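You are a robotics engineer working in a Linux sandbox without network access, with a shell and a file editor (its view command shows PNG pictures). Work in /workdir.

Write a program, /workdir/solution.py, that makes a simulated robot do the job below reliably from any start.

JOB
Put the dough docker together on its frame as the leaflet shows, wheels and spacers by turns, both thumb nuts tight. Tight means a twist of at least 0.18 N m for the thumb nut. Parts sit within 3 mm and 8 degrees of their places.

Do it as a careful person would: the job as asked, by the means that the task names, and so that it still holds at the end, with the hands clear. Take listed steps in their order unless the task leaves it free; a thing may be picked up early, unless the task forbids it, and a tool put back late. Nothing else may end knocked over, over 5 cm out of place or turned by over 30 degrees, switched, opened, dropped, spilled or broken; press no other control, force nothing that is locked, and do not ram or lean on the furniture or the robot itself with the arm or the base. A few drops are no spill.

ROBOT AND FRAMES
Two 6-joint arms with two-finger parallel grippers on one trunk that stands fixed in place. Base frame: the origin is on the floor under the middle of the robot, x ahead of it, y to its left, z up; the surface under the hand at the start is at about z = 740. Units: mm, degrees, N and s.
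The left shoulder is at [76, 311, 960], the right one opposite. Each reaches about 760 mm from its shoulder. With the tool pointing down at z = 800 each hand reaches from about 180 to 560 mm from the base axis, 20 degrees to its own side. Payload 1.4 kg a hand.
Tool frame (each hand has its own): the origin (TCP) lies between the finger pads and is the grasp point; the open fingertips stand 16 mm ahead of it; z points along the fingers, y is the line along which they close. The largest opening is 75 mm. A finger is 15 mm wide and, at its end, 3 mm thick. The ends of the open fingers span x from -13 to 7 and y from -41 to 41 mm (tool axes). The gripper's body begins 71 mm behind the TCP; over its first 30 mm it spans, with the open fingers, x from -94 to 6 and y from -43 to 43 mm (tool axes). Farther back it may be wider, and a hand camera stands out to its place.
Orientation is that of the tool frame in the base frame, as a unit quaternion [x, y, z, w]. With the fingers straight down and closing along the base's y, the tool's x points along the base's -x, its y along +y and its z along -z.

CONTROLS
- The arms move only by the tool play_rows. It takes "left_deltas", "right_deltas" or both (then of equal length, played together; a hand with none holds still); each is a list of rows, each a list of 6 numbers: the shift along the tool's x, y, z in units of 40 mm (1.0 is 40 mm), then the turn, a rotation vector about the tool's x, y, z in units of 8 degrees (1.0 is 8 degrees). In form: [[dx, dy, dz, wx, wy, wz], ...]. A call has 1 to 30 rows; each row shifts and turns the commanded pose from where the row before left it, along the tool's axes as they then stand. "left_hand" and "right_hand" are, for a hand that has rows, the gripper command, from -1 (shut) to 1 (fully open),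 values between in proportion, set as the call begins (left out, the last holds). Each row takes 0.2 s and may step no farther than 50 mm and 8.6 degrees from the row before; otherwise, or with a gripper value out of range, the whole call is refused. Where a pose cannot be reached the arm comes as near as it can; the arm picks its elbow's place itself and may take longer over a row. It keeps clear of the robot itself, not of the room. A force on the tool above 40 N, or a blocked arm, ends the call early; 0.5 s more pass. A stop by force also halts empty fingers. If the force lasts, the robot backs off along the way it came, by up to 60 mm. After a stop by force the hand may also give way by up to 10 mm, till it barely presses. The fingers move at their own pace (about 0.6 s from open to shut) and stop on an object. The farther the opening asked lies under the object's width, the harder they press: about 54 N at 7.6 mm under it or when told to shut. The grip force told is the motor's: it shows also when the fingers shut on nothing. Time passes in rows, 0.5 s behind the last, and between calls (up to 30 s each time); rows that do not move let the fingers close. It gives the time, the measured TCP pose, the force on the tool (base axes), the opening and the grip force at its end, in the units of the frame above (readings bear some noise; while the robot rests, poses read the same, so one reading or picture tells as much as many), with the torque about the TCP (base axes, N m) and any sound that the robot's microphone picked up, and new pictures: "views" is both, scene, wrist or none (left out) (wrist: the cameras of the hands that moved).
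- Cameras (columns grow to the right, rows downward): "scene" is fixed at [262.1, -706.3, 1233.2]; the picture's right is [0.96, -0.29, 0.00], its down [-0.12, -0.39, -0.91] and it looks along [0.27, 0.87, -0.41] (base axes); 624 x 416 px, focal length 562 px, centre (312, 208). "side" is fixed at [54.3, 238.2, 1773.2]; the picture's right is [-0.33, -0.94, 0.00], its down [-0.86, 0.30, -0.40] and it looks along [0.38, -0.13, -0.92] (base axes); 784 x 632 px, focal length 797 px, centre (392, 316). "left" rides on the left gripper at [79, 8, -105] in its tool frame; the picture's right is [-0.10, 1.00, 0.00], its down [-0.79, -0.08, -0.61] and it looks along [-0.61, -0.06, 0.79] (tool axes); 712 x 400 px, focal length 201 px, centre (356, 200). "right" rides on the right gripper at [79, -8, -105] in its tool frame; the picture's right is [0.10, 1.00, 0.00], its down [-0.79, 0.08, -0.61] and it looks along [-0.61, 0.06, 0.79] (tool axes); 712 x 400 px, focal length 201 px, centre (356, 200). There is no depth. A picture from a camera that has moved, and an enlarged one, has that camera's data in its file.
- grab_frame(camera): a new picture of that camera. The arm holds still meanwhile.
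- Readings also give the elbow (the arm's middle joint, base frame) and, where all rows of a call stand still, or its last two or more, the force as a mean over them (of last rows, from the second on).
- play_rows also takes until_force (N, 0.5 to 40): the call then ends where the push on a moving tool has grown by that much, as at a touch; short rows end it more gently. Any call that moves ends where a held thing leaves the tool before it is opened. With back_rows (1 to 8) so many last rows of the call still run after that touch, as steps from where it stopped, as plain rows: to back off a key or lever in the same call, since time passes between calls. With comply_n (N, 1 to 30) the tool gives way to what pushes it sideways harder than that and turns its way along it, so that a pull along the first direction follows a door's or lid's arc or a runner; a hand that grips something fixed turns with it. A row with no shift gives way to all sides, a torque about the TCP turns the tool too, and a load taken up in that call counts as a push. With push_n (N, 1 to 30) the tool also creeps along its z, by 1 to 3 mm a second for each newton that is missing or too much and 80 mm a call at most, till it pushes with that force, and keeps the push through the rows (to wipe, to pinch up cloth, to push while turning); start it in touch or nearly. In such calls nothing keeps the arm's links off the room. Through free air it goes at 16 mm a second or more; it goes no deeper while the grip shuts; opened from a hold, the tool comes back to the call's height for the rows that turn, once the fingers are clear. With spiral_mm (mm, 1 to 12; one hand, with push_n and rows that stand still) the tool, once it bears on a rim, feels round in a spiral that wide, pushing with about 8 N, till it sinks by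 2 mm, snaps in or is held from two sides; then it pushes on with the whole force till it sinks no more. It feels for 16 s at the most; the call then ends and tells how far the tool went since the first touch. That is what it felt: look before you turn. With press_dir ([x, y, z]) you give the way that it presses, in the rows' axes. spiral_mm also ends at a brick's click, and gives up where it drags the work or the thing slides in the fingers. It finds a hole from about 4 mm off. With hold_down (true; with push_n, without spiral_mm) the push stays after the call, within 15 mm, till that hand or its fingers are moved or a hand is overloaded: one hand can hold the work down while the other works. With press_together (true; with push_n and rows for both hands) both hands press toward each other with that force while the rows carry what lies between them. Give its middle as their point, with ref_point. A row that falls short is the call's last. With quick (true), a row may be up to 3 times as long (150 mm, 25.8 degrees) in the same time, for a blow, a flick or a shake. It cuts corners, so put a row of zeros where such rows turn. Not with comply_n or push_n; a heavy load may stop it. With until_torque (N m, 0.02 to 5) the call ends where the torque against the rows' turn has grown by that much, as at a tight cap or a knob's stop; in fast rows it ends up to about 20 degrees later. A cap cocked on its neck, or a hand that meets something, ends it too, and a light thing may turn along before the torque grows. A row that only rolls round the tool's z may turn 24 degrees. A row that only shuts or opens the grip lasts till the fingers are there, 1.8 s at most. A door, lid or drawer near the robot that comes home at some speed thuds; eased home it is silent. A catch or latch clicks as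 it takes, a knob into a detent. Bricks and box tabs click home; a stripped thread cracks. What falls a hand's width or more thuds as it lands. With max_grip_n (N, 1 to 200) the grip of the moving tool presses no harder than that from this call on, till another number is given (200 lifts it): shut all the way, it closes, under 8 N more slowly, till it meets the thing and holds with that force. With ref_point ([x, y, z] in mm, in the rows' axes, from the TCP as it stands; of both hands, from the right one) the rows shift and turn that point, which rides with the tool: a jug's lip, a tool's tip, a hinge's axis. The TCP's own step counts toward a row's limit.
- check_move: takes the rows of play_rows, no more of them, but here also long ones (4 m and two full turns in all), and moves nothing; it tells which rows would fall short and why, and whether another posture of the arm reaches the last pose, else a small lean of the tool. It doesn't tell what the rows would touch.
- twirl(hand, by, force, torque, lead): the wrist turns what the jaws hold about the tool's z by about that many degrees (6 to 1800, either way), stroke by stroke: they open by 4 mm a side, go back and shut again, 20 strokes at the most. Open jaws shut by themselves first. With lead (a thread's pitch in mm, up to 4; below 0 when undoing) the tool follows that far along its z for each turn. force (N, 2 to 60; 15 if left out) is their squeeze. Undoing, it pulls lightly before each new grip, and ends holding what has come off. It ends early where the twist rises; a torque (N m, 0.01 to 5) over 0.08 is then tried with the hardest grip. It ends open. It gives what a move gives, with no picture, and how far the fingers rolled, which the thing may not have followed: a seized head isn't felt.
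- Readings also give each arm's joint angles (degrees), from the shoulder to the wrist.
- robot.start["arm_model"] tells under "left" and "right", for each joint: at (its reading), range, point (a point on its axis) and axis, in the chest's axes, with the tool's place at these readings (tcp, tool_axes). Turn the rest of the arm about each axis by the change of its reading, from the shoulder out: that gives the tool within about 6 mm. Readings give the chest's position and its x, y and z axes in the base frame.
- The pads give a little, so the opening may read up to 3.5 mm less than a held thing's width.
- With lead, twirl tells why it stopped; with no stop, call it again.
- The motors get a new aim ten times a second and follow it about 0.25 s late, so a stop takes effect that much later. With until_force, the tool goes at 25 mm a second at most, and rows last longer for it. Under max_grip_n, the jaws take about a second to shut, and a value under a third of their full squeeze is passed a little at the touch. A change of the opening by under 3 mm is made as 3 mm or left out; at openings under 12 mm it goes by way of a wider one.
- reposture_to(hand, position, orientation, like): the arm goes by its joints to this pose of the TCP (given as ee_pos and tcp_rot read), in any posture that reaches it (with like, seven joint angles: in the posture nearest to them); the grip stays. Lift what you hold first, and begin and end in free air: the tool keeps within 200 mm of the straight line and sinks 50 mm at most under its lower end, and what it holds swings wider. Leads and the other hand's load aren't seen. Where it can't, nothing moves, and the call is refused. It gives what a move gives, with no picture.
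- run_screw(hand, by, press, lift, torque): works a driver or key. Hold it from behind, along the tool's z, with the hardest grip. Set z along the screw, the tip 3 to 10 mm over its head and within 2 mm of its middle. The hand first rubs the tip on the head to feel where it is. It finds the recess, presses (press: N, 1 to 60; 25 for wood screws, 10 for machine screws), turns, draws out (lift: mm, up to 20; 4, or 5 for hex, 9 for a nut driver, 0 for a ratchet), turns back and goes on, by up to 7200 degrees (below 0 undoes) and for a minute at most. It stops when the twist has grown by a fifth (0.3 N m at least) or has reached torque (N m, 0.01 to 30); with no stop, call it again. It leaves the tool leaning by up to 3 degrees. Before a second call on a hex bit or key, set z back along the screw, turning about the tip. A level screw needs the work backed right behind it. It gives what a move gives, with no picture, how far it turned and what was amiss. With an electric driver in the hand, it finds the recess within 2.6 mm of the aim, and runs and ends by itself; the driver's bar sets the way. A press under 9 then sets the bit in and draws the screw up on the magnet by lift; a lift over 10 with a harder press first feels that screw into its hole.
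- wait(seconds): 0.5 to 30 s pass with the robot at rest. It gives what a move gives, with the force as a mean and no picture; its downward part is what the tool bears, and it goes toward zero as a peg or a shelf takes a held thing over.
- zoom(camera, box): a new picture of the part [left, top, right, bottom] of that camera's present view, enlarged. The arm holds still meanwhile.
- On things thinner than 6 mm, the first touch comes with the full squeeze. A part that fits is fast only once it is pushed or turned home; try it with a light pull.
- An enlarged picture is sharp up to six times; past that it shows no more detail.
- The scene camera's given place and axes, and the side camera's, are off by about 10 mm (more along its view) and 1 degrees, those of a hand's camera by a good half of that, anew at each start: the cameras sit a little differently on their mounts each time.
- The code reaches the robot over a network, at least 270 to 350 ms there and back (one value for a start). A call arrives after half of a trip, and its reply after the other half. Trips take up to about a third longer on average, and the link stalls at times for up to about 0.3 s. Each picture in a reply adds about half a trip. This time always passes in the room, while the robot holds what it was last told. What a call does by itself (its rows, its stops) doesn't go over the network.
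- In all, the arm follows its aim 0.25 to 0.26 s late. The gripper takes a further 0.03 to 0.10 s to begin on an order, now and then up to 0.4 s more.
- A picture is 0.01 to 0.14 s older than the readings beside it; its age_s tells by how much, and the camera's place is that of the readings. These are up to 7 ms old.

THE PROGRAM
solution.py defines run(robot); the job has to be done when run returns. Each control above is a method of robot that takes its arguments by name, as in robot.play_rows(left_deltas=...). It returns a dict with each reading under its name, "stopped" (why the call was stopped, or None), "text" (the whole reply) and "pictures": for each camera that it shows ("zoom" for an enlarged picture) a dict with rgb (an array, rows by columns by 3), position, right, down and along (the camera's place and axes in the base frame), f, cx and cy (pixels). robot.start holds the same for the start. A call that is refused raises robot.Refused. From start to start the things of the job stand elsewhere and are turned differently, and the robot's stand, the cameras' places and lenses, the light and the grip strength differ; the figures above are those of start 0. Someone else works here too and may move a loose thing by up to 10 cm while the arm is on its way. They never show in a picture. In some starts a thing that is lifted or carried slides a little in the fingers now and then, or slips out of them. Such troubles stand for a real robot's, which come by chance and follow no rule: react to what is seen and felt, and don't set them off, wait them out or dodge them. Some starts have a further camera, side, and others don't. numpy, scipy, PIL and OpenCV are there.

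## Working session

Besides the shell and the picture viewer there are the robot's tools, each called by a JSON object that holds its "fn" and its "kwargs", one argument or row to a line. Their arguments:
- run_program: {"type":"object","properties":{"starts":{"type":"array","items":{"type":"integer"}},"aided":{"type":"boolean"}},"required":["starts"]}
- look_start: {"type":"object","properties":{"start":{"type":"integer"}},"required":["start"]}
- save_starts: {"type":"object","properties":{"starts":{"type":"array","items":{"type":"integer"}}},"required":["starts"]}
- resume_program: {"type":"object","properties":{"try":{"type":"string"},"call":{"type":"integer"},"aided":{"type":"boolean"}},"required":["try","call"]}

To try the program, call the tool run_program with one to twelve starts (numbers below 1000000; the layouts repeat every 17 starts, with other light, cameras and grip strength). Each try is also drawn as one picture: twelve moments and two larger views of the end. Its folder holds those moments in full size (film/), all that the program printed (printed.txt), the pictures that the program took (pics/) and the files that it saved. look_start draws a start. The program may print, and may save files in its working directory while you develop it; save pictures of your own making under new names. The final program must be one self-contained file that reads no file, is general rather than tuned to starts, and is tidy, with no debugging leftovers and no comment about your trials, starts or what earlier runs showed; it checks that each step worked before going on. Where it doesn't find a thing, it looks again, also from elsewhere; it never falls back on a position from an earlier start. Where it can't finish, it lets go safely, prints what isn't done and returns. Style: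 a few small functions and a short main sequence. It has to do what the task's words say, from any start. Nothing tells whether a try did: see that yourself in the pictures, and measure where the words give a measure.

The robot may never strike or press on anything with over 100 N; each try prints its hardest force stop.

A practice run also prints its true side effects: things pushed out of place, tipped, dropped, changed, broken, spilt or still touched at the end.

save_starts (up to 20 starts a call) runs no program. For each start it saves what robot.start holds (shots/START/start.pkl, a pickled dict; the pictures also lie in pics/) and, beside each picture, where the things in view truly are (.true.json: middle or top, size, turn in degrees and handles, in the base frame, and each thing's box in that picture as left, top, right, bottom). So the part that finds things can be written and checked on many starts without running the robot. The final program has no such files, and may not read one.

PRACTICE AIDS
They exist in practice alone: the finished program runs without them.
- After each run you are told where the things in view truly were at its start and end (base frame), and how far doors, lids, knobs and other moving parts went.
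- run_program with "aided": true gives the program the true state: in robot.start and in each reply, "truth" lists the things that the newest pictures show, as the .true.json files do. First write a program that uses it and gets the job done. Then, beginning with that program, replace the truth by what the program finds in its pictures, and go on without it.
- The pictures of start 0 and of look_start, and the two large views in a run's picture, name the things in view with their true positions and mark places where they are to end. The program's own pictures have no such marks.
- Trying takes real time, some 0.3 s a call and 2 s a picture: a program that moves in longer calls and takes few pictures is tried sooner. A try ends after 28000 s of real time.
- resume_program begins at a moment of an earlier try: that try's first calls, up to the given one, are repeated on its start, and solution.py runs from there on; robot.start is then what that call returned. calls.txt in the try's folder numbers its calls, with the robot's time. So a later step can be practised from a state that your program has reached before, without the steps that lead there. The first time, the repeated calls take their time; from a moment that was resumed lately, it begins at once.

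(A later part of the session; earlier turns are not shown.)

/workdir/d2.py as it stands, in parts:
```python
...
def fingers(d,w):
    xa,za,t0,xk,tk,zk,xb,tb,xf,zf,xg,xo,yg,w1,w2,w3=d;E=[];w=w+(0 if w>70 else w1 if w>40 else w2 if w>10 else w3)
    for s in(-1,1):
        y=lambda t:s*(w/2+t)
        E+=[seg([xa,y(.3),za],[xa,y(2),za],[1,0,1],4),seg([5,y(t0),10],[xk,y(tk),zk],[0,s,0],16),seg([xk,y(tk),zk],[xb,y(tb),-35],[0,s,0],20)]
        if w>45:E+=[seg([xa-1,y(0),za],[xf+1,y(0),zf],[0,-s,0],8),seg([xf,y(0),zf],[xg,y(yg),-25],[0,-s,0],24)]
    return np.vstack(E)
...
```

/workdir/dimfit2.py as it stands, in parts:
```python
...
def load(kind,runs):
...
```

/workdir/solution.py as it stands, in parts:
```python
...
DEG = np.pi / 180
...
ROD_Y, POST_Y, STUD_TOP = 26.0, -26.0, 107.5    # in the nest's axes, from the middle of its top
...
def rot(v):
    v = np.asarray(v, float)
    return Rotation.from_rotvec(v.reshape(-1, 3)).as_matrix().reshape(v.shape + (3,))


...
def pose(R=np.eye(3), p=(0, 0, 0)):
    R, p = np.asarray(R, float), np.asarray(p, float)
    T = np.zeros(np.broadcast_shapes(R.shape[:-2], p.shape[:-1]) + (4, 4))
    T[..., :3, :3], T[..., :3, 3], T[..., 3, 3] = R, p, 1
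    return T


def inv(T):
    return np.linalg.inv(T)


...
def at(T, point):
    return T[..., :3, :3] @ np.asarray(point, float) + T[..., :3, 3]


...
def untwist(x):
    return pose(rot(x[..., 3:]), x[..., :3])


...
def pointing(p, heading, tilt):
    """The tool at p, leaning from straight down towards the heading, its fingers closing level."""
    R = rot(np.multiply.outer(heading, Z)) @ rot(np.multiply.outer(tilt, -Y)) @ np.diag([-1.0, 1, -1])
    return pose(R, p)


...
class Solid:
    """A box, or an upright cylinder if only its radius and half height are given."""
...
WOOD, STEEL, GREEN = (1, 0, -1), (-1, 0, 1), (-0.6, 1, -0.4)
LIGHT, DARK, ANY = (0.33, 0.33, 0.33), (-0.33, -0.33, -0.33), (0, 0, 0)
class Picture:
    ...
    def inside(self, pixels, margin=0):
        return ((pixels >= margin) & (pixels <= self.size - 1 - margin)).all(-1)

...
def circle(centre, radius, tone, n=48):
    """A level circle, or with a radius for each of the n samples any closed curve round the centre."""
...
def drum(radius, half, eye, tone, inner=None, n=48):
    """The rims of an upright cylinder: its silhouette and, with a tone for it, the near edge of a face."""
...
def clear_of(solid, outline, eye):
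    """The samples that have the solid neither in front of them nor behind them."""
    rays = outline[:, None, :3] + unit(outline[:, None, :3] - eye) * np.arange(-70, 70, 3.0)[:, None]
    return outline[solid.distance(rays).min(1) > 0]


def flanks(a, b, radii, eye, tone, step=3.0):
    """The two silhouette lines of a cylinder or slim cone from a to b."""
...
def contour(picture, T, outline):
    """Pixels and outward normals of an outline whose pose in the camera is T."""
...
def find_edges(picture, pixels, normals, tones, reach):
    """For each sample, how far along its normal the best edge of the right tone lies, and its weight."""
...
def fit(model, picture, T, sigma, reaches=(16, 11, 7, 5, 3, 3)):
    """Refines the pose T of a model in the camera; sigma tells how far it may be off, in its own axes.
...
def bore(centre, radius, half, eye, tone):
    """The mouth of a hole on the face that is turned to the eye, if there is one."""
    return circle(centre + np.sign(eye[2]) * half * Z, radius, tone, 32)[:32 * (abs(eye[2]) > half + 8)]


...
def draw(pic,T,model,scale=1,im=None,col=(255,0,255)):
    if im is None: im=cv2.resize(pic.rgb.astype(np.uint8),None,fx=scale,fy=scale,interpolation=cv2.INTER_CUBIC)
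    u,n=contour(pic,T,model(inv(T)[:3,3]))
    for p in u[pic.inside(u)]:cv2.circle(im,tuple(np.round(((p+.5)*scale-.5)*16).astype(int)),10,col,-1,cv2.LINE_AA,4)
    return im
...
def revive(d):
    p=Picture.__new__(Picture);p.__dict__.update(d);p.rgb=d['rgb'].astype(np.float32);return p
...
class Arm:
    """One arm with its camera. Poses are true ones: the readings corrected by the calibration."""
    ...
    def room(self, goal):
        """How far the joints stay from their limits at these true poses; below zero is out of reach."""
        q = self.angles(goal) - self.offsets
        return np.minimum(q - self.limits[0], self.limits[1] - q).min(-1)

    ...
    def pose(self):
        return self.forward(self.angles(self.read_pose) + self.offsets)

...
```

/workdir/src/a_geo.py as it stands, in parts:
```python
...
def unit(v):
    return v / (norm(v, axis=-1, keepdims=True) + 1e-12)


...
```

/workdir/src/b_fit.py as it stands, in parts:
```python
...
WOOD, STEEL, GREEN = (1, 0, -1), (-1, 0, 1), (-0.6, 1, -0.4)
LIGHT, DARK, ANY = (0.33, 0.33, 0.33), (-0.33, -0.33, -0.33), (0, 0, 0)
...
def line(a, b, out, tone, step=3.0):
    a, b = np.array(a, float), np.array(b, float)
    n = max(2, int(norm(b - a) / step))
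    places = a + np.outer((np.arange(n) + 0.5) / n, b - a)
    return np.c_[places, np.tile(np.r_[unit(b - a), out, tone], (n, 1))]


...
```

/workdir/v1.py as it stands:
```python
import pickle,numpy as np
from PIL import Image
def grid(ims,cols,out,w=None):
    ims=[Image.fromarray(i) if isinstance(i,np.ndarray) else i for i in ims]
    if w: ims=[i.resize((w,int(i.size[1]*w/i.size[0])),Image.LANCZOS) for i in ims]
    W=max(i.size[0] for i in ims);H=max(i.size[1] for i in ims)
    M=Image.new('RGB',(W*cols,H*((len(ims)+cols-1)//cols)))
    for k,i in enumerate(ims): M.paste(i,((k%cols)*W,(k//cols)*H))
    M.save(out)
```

View /workdir/a.png

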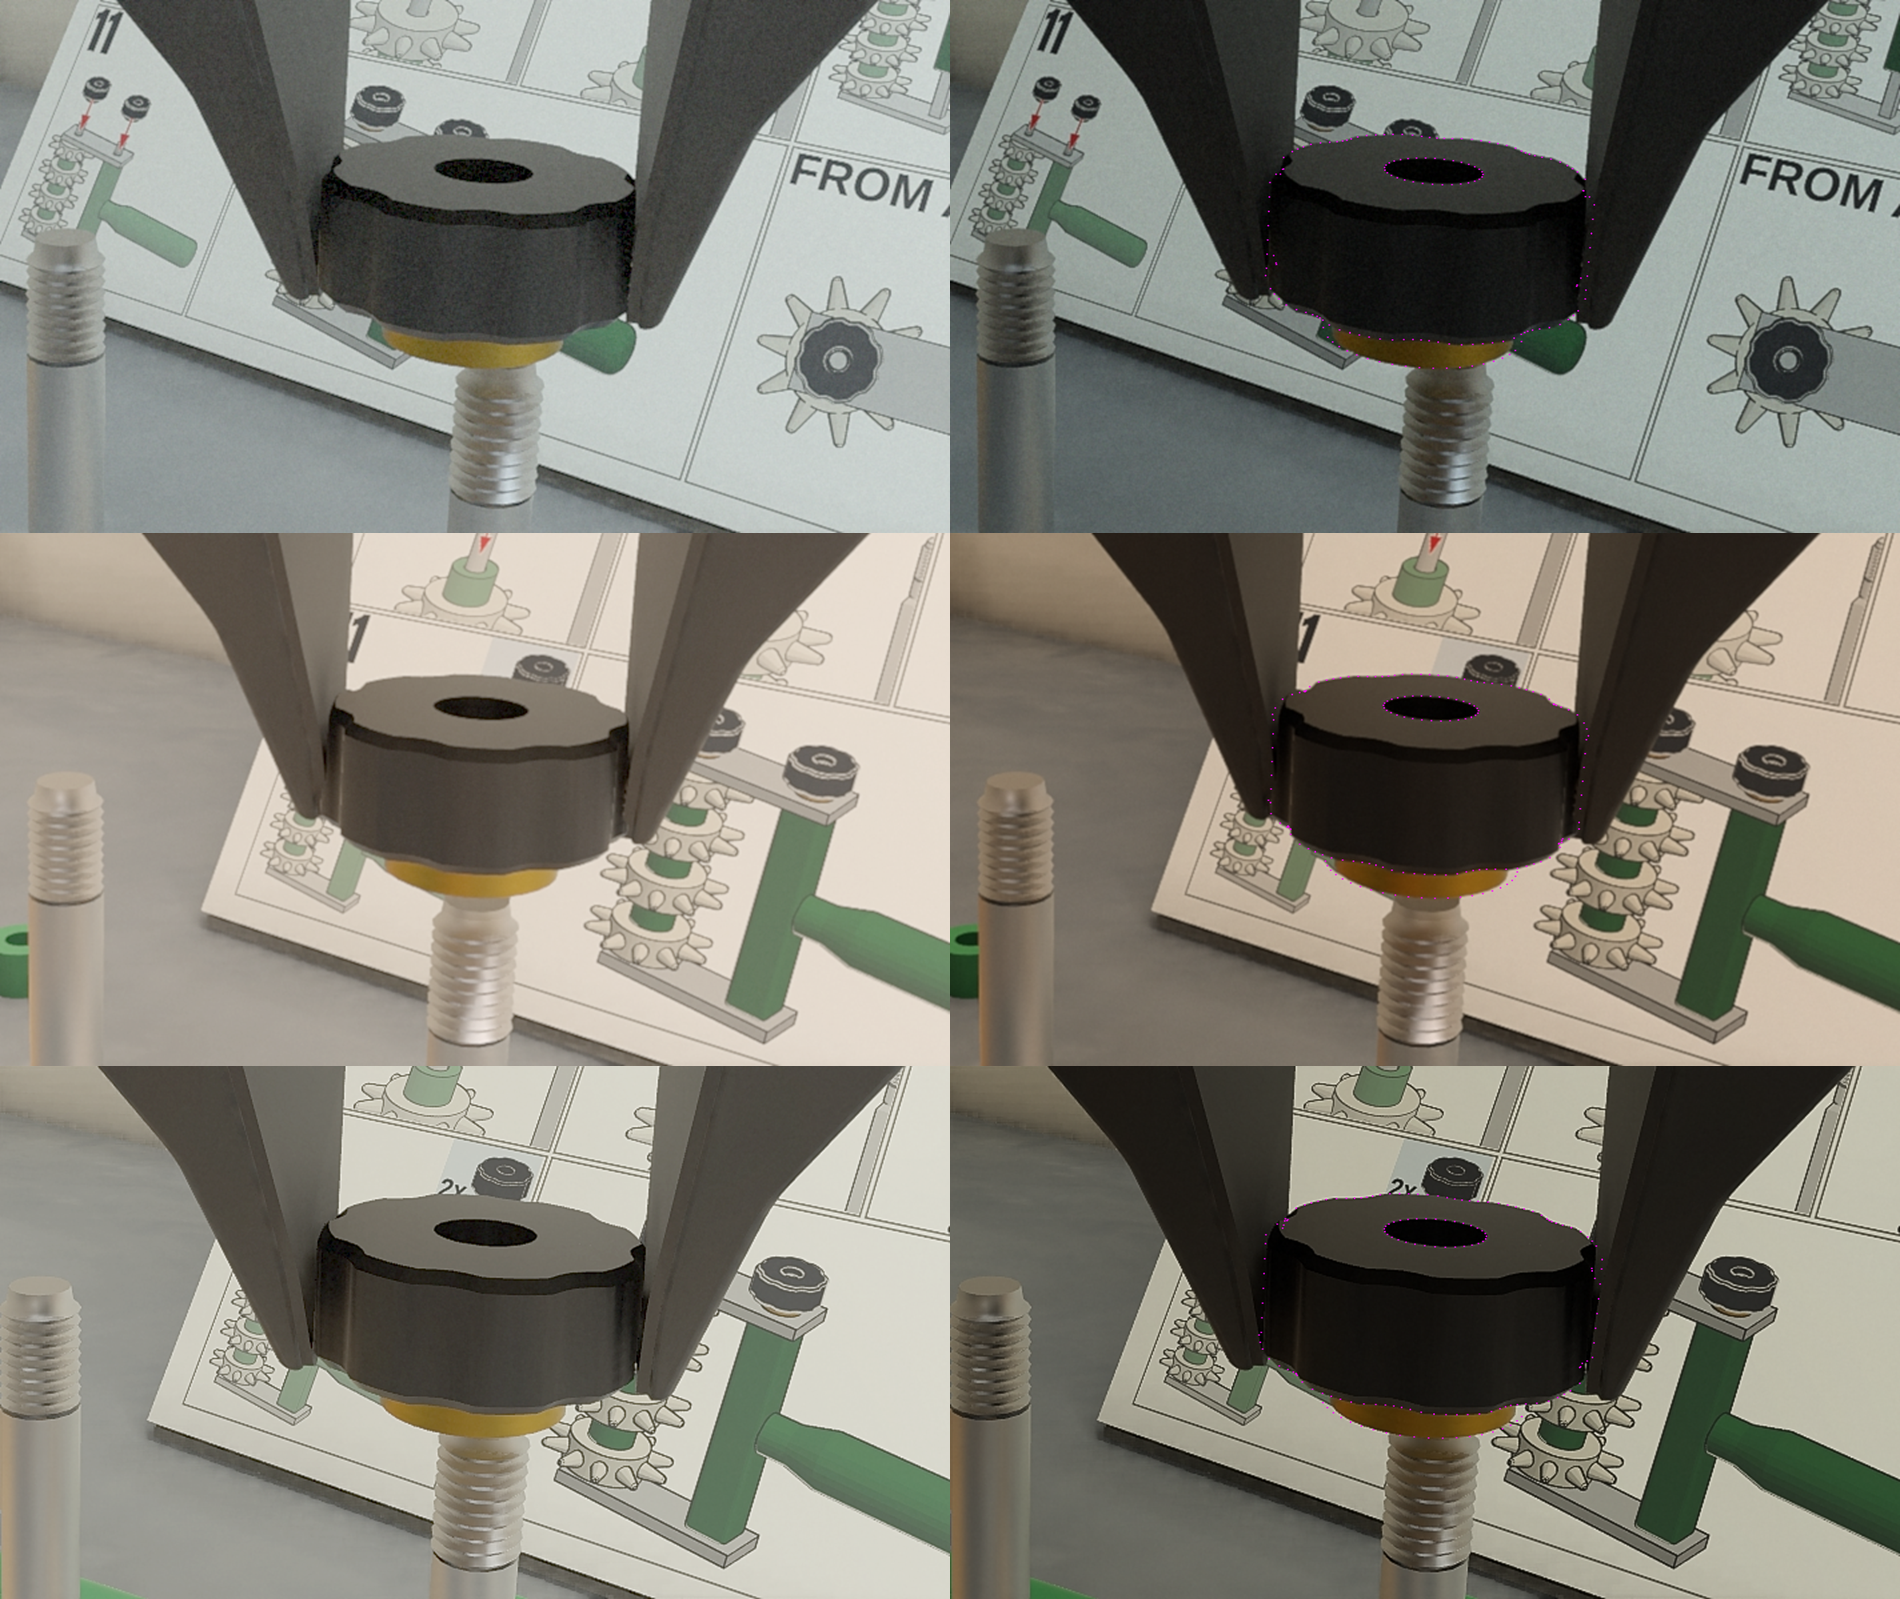

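```bash
cd /workdir; cat > dimfit3.py <<'E'
from solution import *
from v1 import grid
def refine(model,d,items,free,n=8,ts=.02):
    for it in range(n):
        H=np.eye(len(free))*0.5;g=np.zeros(len(free));reach=max(3,7-it)
        for item in items:
            p,T=item[:2]
            T,sh,_=fit(model,p,T,[10,10,10,ts,ts,.3],(reach+2,reach,3));item[1]=T;item[2]=sh
            eye=inv(T)[:3,3];o=model(eye);u,nn=contour(p,T,o);off,w=find_edges(p,u,nn,o[:,9:],reach);w=w*p.inside(u,4)/(1+(off/(reach/3))**2)**2
            J=[]
            for k in free:
                d[k]+=1e-4;o2=model(eye);d[k]-=1e-4
                J.append(((contour(p,T,o2)[0]-u)*nn).sum(1)/1e-4 if len(o2)==len(o) else 0*off)
            for k in range(6):
                x=np.zeros(6);x[k]=1e-4;J.append(((contour(p,T@untwist(x),o)[0]-u)*nn).sum(1)/1e-4)
            J=np.clip(np.array(J).T,-1e3,1e3);A=J.T@(J*w[:,None])+np.diag(np.r_[np.zeros(len(free)),np.array([.01,.01,.01,1/ts**2,1/ts**2,.01])]);b=J.T@(w*off);m=len(free)
            K=A[:m,m:]@inv(A[m:,m:]);H+=A[:m,:m]-K@A[m:,:m];g+=b[:m]-K@b[m:]
        for k,v in zip(free,np.linalg.solve(H,g)):d[k]+=v
    print({k:round(float(v),2) for k,v in d.items()},'share',np.round([i[2] for i in items],2))
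def drum2(radius, half, eye, tone, inner=None, n=48, bevel=0.0):
    rows = []
    for s in (-1, 1):
        rim, lip = circle(s * (half - bevel) * Z, radius, tone, n), circle(s * half * Z, radius - bevel, tone, n)
        rim[:, 8] = lip[:, 8] = s
        view = eye - rim[:, :3]
        side, slope, face = (view[:, :2] * rim[:, 6:8]).sum(1) > 0, (view * rim[:, 6:9]).sum(1) > 0, s * eye[2] > half
        rows += [rim[side != slope], lip[slope != face]]
        if face and inner is not None:
            rows.append(np.c_[lip[slope & (side | (bevel > 0.5)), :9], np.tile(inner, ((slope & (side | (bevel > 0.5))).sum(), 1))])
    return np.vstack(rows)
E
cat > t5.py <<'E'
from dimfit3 import *
d=dict(r=14.0,half=5.5,bev=.8,d=.69,c=.29,e=0.,boss=8,low=9.1,hole=4.23)
def nut(eye):
    k=np.maximum(0, np.cos(np.arange(96) * 30 * DEG) + d['c'])
    lobes = d['r'] - d['d']*k-d['e']*k*k
    boss = np.vstack([drum(d['boss'], d['low'], eye, WOOD),flanks(-d['low']*Z,-5.5*Z,d['boss'],eye,WOOD,0.5)])
    boss = boss[boss[:, 2] < 0]
    return np.vstack([drum2(lobes, d['half'], eye, DARK,ANY, 96,d['bev']),
                      clear_of(Solid((13.3, 5.3)), boss, eye) if eye[2] > -5.5 else boss,
                      bore(0, d['hole'], d['half'] if eye[2] > 0 else d['low'], eye, ANY)])
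items=[];chk=[]
for r in('009_start11','010_start7','010_start11','010_start16'):
    for e in pickle.load(open(f'runs/{r}/log.pkl','rb')):
        if e['name'] in('n0','n1','n2','h0','h2','k03n','k05n','k08n','k11n'):items.append([revive(e['pic']),e['T'],0,e])
for it in items:
    it[1]=max((fit(nut,it[0],it[1]@pose(rot(k*DEG*Z)),[3,3,3,.03,.03,.3],(9,5,3,3))[:2] for k in(0,15,30)),key=lambda x:x[1])[0]
refine(nut,d,items,'half bev d c e boss low hole'.split(),10)
grid([draw(it[0],it[1],nut,2)[::-1,::-1].copy()[100:700,300:1100] for it in items[::2][:9]],3,'a.png',640)
for r in('010_start7','010_start11','010_start16'):
    L={e['name']:e for e in pickle.load(open(f'runs/{r}/log.pkl','rb'))};out=[]
    for k in range(26):
        e,s=L[f'h{k}'],L[f's{k}'];p=revive(e['pic']);tr,tilt=e['truth']
        if tr[2]<0 or tilt:continue
        T,sh=max((fit(nut,p,e['T']@pose(rot(k*DEG*Z)),[3,3,3,.03,.03,.3],(9,5,3,3))[:2] for k in(0,15,30)),key=lambda x:x[1])
        est=e['A'].T@(at(p.pose@T,[0,0,-9.1])-at(s['pic']['pose']@s['T'],[0,POST_Y,STUD_TOP]));out.append(np.r_[est-tr,e['est']-tr,sh])
    print(r,len(out),np.median(out,0),np.std(out,0))
E
python3 t5.py
```

```text
{'r': 14.0, 'half': 5.52, 'bev': 0.94, 'd': 0.71, 'c': 0.06, 'e': 0.06, 'boss': 8.02, 'low': 9.57, 'hole': 4.25} share [0.79 0.9  0.87 0.94 0.92 0.94 0.9  0.8  0.86 0.91 0.86 0.84 0.78 0.93 0.88 0.86 0.88 0.78 0.9  0.82 0.87 0.86]
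010_start7 4 [ 0.57 -0.15 -0.12 -0.44 -0.2   0.24  0.84] [0.27 0.27 0.14 0.28 0.26 0.13 0.01]
010_start11 16 [ 0.87  0.26 -0.3  -1.35  0.16  0.34  0.88] [0.52 1.2  0.34 0.57 1.18 0.36 0.01]
010_start16 11 [ 0.17 -0.05 -0.02 -1.1  -0.13  0.43  0.86] [0.46 0.38 0.34 0.48 0.39 0.34 0.01]
```

View /workdir/a.png

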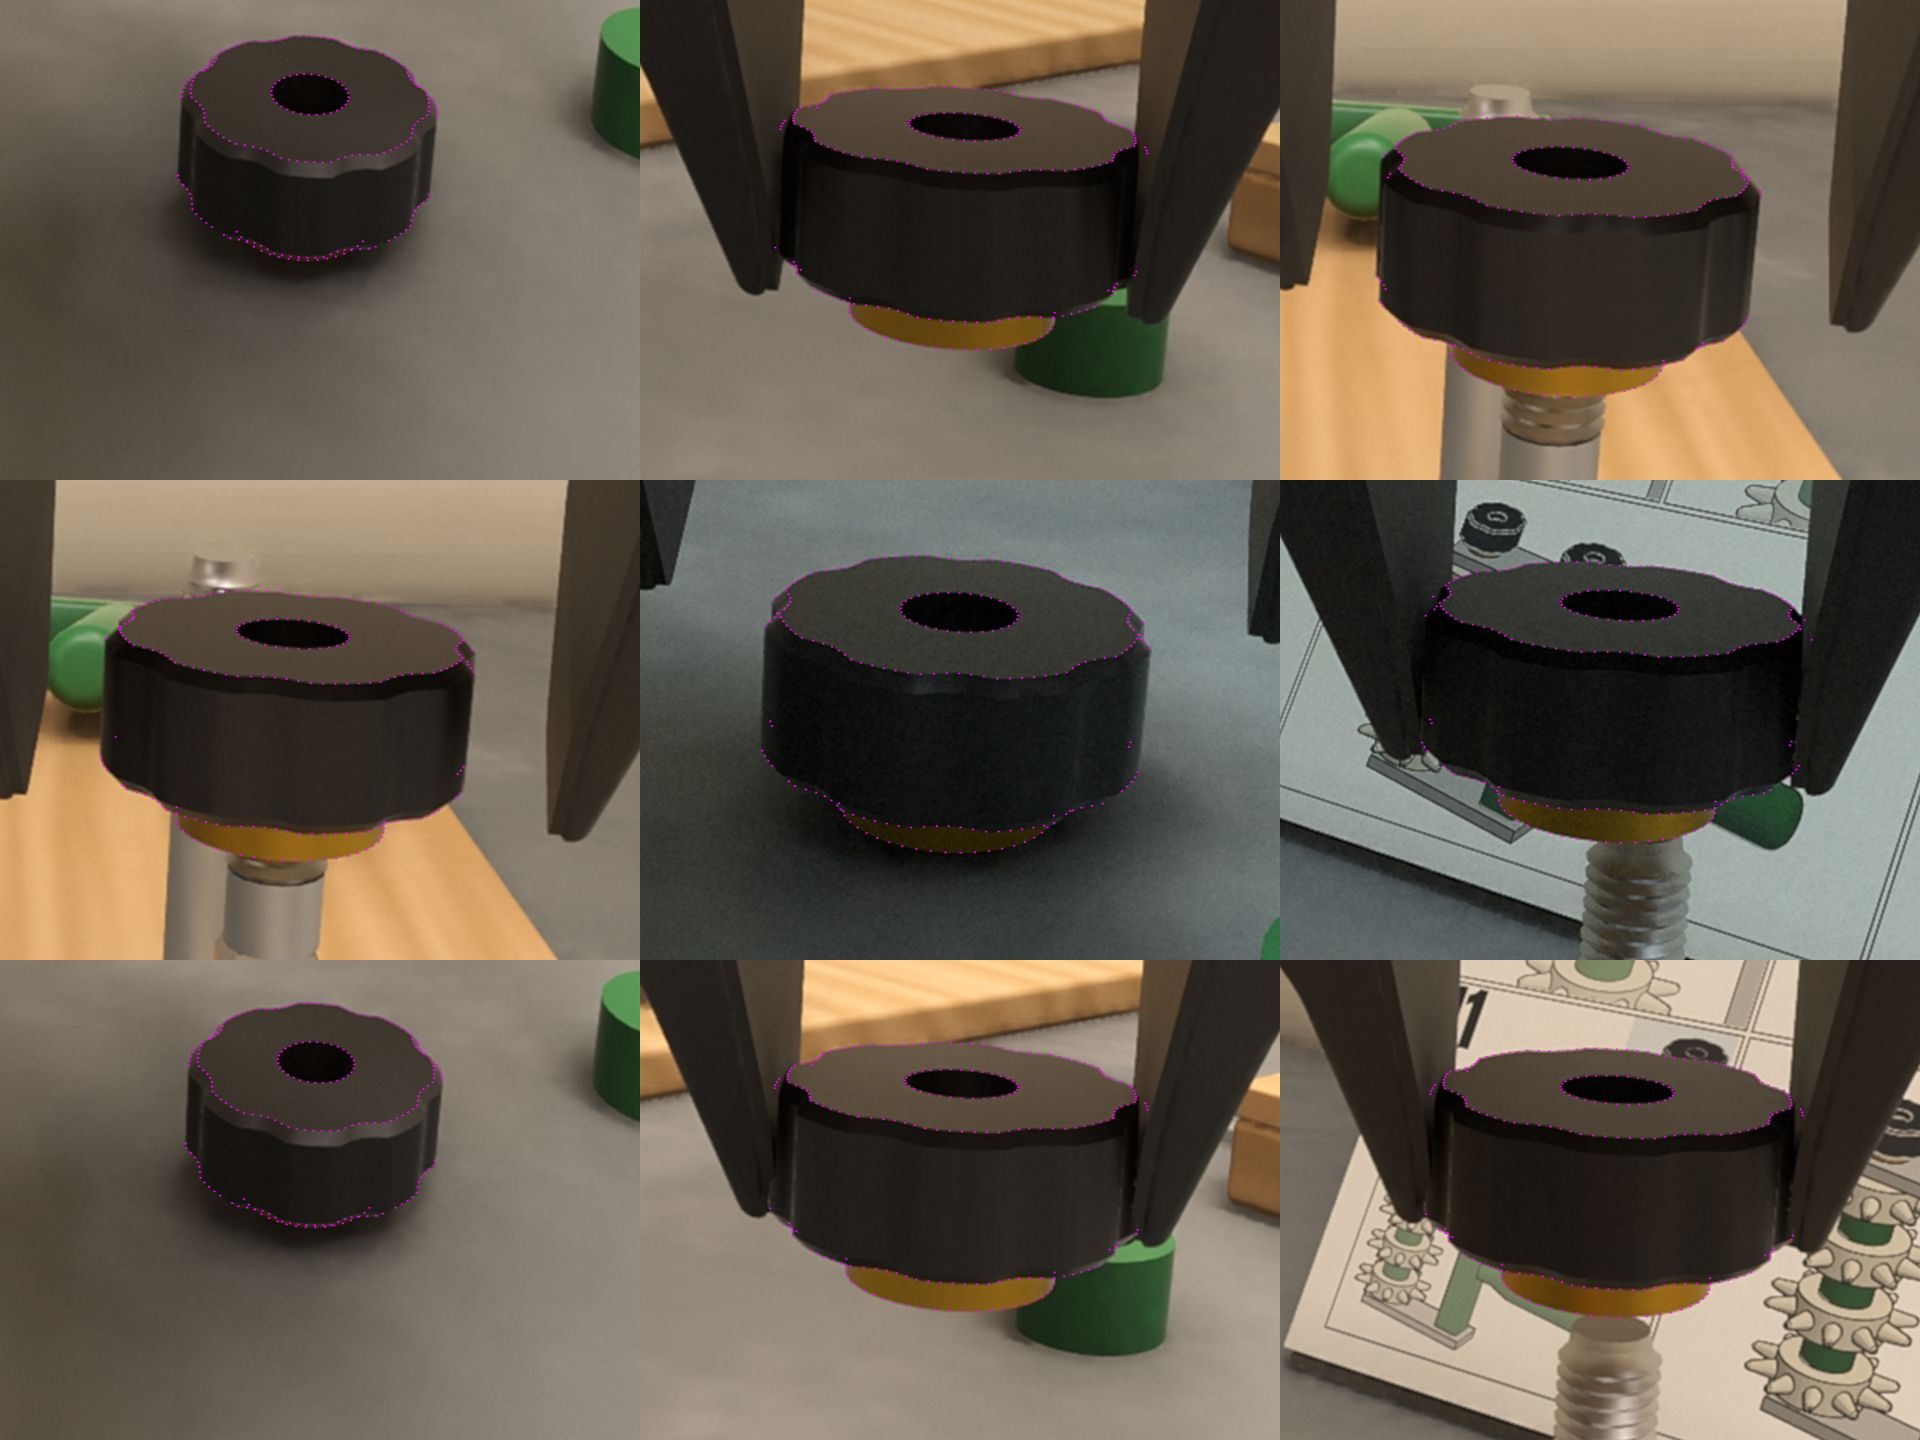

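```bash
cd /workdir; cat > t6.py <<'E'
from dimfit3 import *
d=dict(r=9.5,half=6,bev=.3,hole=4.43)
def spacer(eye):
    return np.vstack([drum2(d['r'], d['half'], eye, GREEN, ANY, 64,d['bev']), flanks(-5.3 * Z, 5.3 * Z, d['r'], eye, GREEN, 0.9),bore(0, d['hole'], d['half'], eye, DARK)])
w=dict(hub=17,half=6,bev=.3,hole=4.41,r0=3.15,r1=1.68,tip=25.83)
def wheel(eye):
    spikes = []
    for out in rot(np.outer(range(10), 36 * DEG * Z)) @ X:
        view = unit(w['tip'] * out - eye)
        side = unit(np.cross(view, out))
        end = np.cross(side, view)
        tip = w['tip'] * out + w['r1'] * end
        spikes += [flanks(18.5 * out, w['tip'] * out, (w['r0'],w['r1']), eye, LIGHT, 1.4),
                   line(tip - 0.3 * side, tip + 0.3 * side, end, LIGHT)]
    hub = drum2(w['hub'], w['half'], eye, ANY, ANY, 90,w['bev'])
    return np.vstack([clear_of(Solid((17, 6)), np.vstack(spikes), eye), hub,
                      bore(0, w['hole'], w['half'], eye, DARK)])
ims=[]
for word,model,dd,free in(('spacer',spacer,d,'half bev hole'),('wheel',wheel,w,'half bev hole r0 r1 tip')):
    items=[]
    for r in('008_start1','008_start13'):
        for e in pickle.load(open(f'runs/{r}/log.pkl','rb')):
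            if e['name'] in[word+k for k in('0','1','2','3','u0','u3')]:items.append([revive(e['pic']),e['T'],0,e])
    refine(model,dd,items,free.split(),10)
    ims+=[draw(it[0],it[1],model,2)[::-1,::-1].copy()[100:700,300:1100] for it in [items[i] for i in (1,2,3,7,8,9)]]
grid(ims,3,'a.png',640)
E
python3 t6.py
```

```text
{'r': 9.5, 'half': 6.04, 'bev': -0.07, 'hole': 4.49} share [0.99 0.94 0.73 0.69 0.73 0.72 1.   0.97 0.76 0.72 0.66 0.72]
{'hub': 17.0, 'half': 6.02, 'bev': -0.02, 'hole': 4.45, 'r0': 3.17, 'r1': 1.77, 'tip': 25.89} share [0.84 0.82 0.67 0.62 0.64 0.58 0.84 0.79 0.69 0.62 0.67 0.65]
```

View /workdir/a.png

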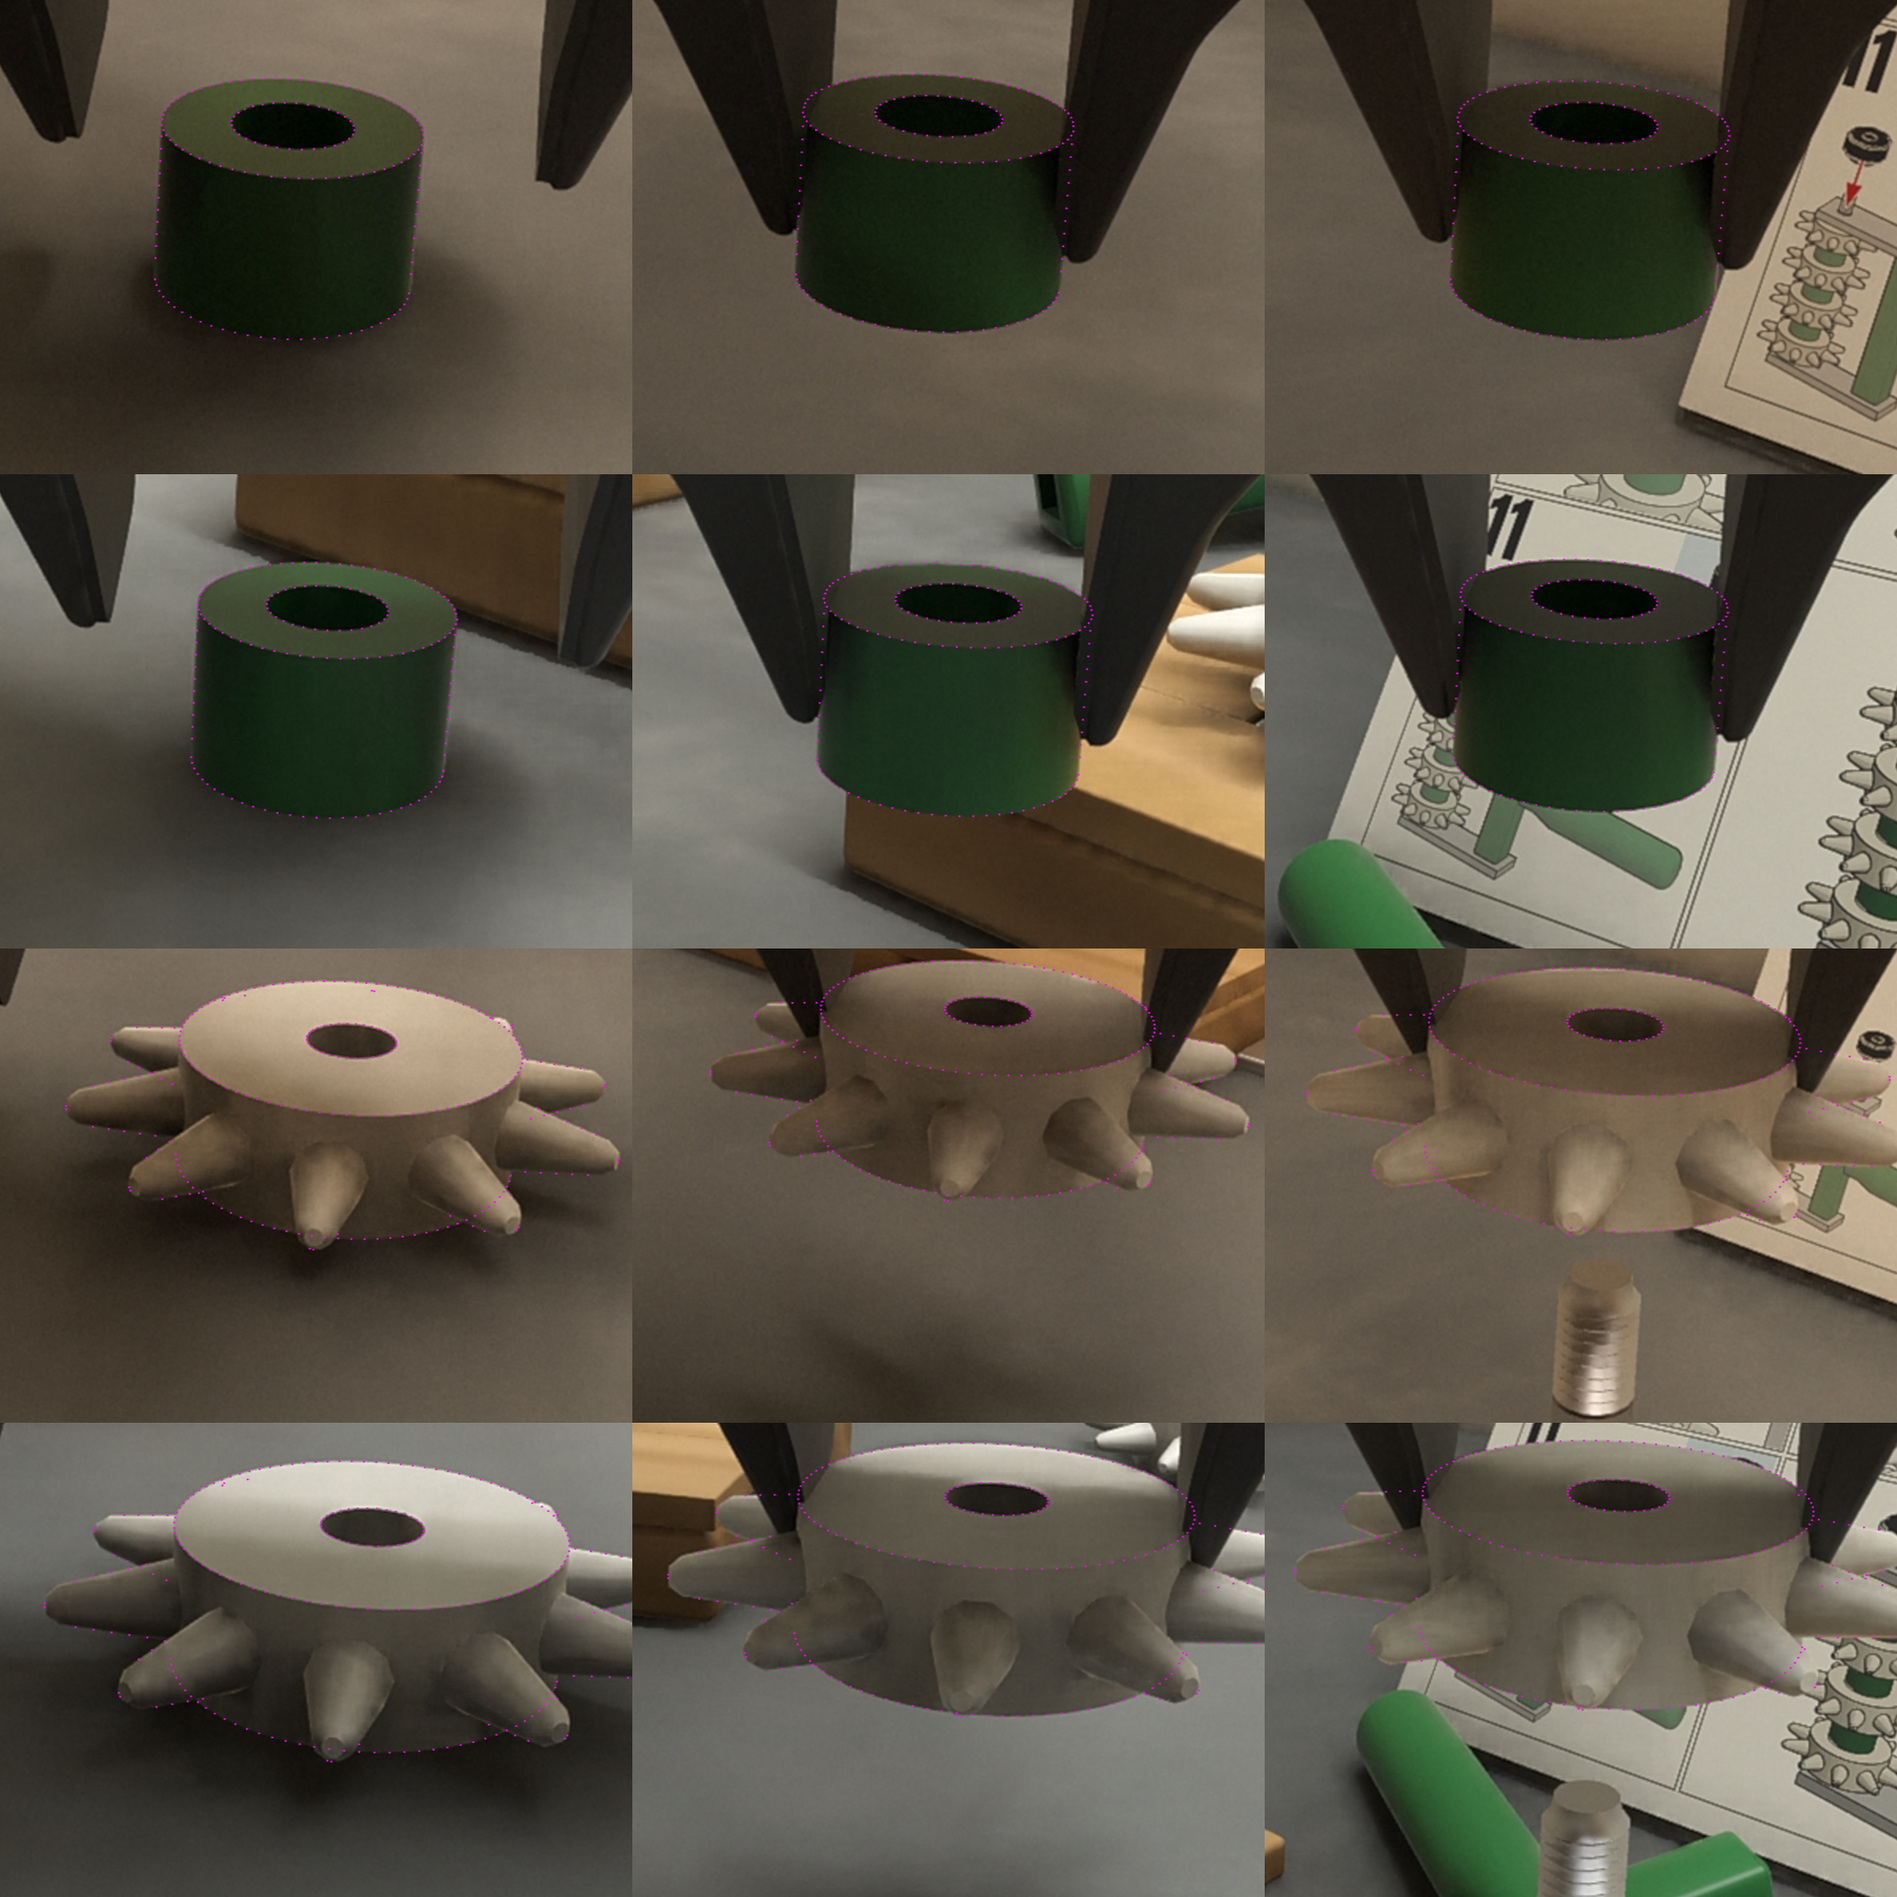

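```bash
cd /workdir
cat > t7.py <<'E'
from solution import *
from v1 import grid
import json
ims=[]
for s in (1,9):
    L=[e for e in pickle.load(open(f'runs/007_start{s}/log.pkl','rb')) if e['kind']=='survey']
    ims+=[L[k]['pic']['rgb'][::-1,::-1].copy() for k in(0,1,2,5)]
grid(ims,2,'a.png',900)
class R: start=pickle.load(open('shots/9/start.pkl','rb'))
a=Arm(R,'right');print(a.wrist,abs(a.links),a.shoulder,np.degrees(a.limits),a.base)
for t in (0,20,30,38,45,50):
    print(t,[[r for r in range(100,800,2) if a.room(pointing(a.base+[r,0,z],0,t*DEG))>3*DEG][k] for z in (753,800,880) for k in(0,-1)])
import glob
for s in range(17):
    for f in sorted(glob.glob(f'shots/{s}/pics/*.true.json')):
        b=[t for t in json.load(open(f))['things'] if 'leaf' in t['name']]
        if b: print(s,b[0]);break
E
python3 t7.py
```

```text
[ -44.04    0.04 -166.26] [264.01 252.2   74.02] (960.2+20.000251414826973j) [[-148.  -88.   24.  -88.    2. -118.]
 [ 173.  118.  175.   88.  178.  118.]] [  60.02 -299.98    0.  ]
0 [100, 486, 100, 482, 100, 458]
20 [154, 572, 118, 566, 100, 546]
30 [198, 614, 172, 608, 100, 592]
38 [232, 644, 214, 642, 100, 626]
45 [258, 670, 250, 668, 130, 656]
50 [274, 688, 270, 686, 152, 676]
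```

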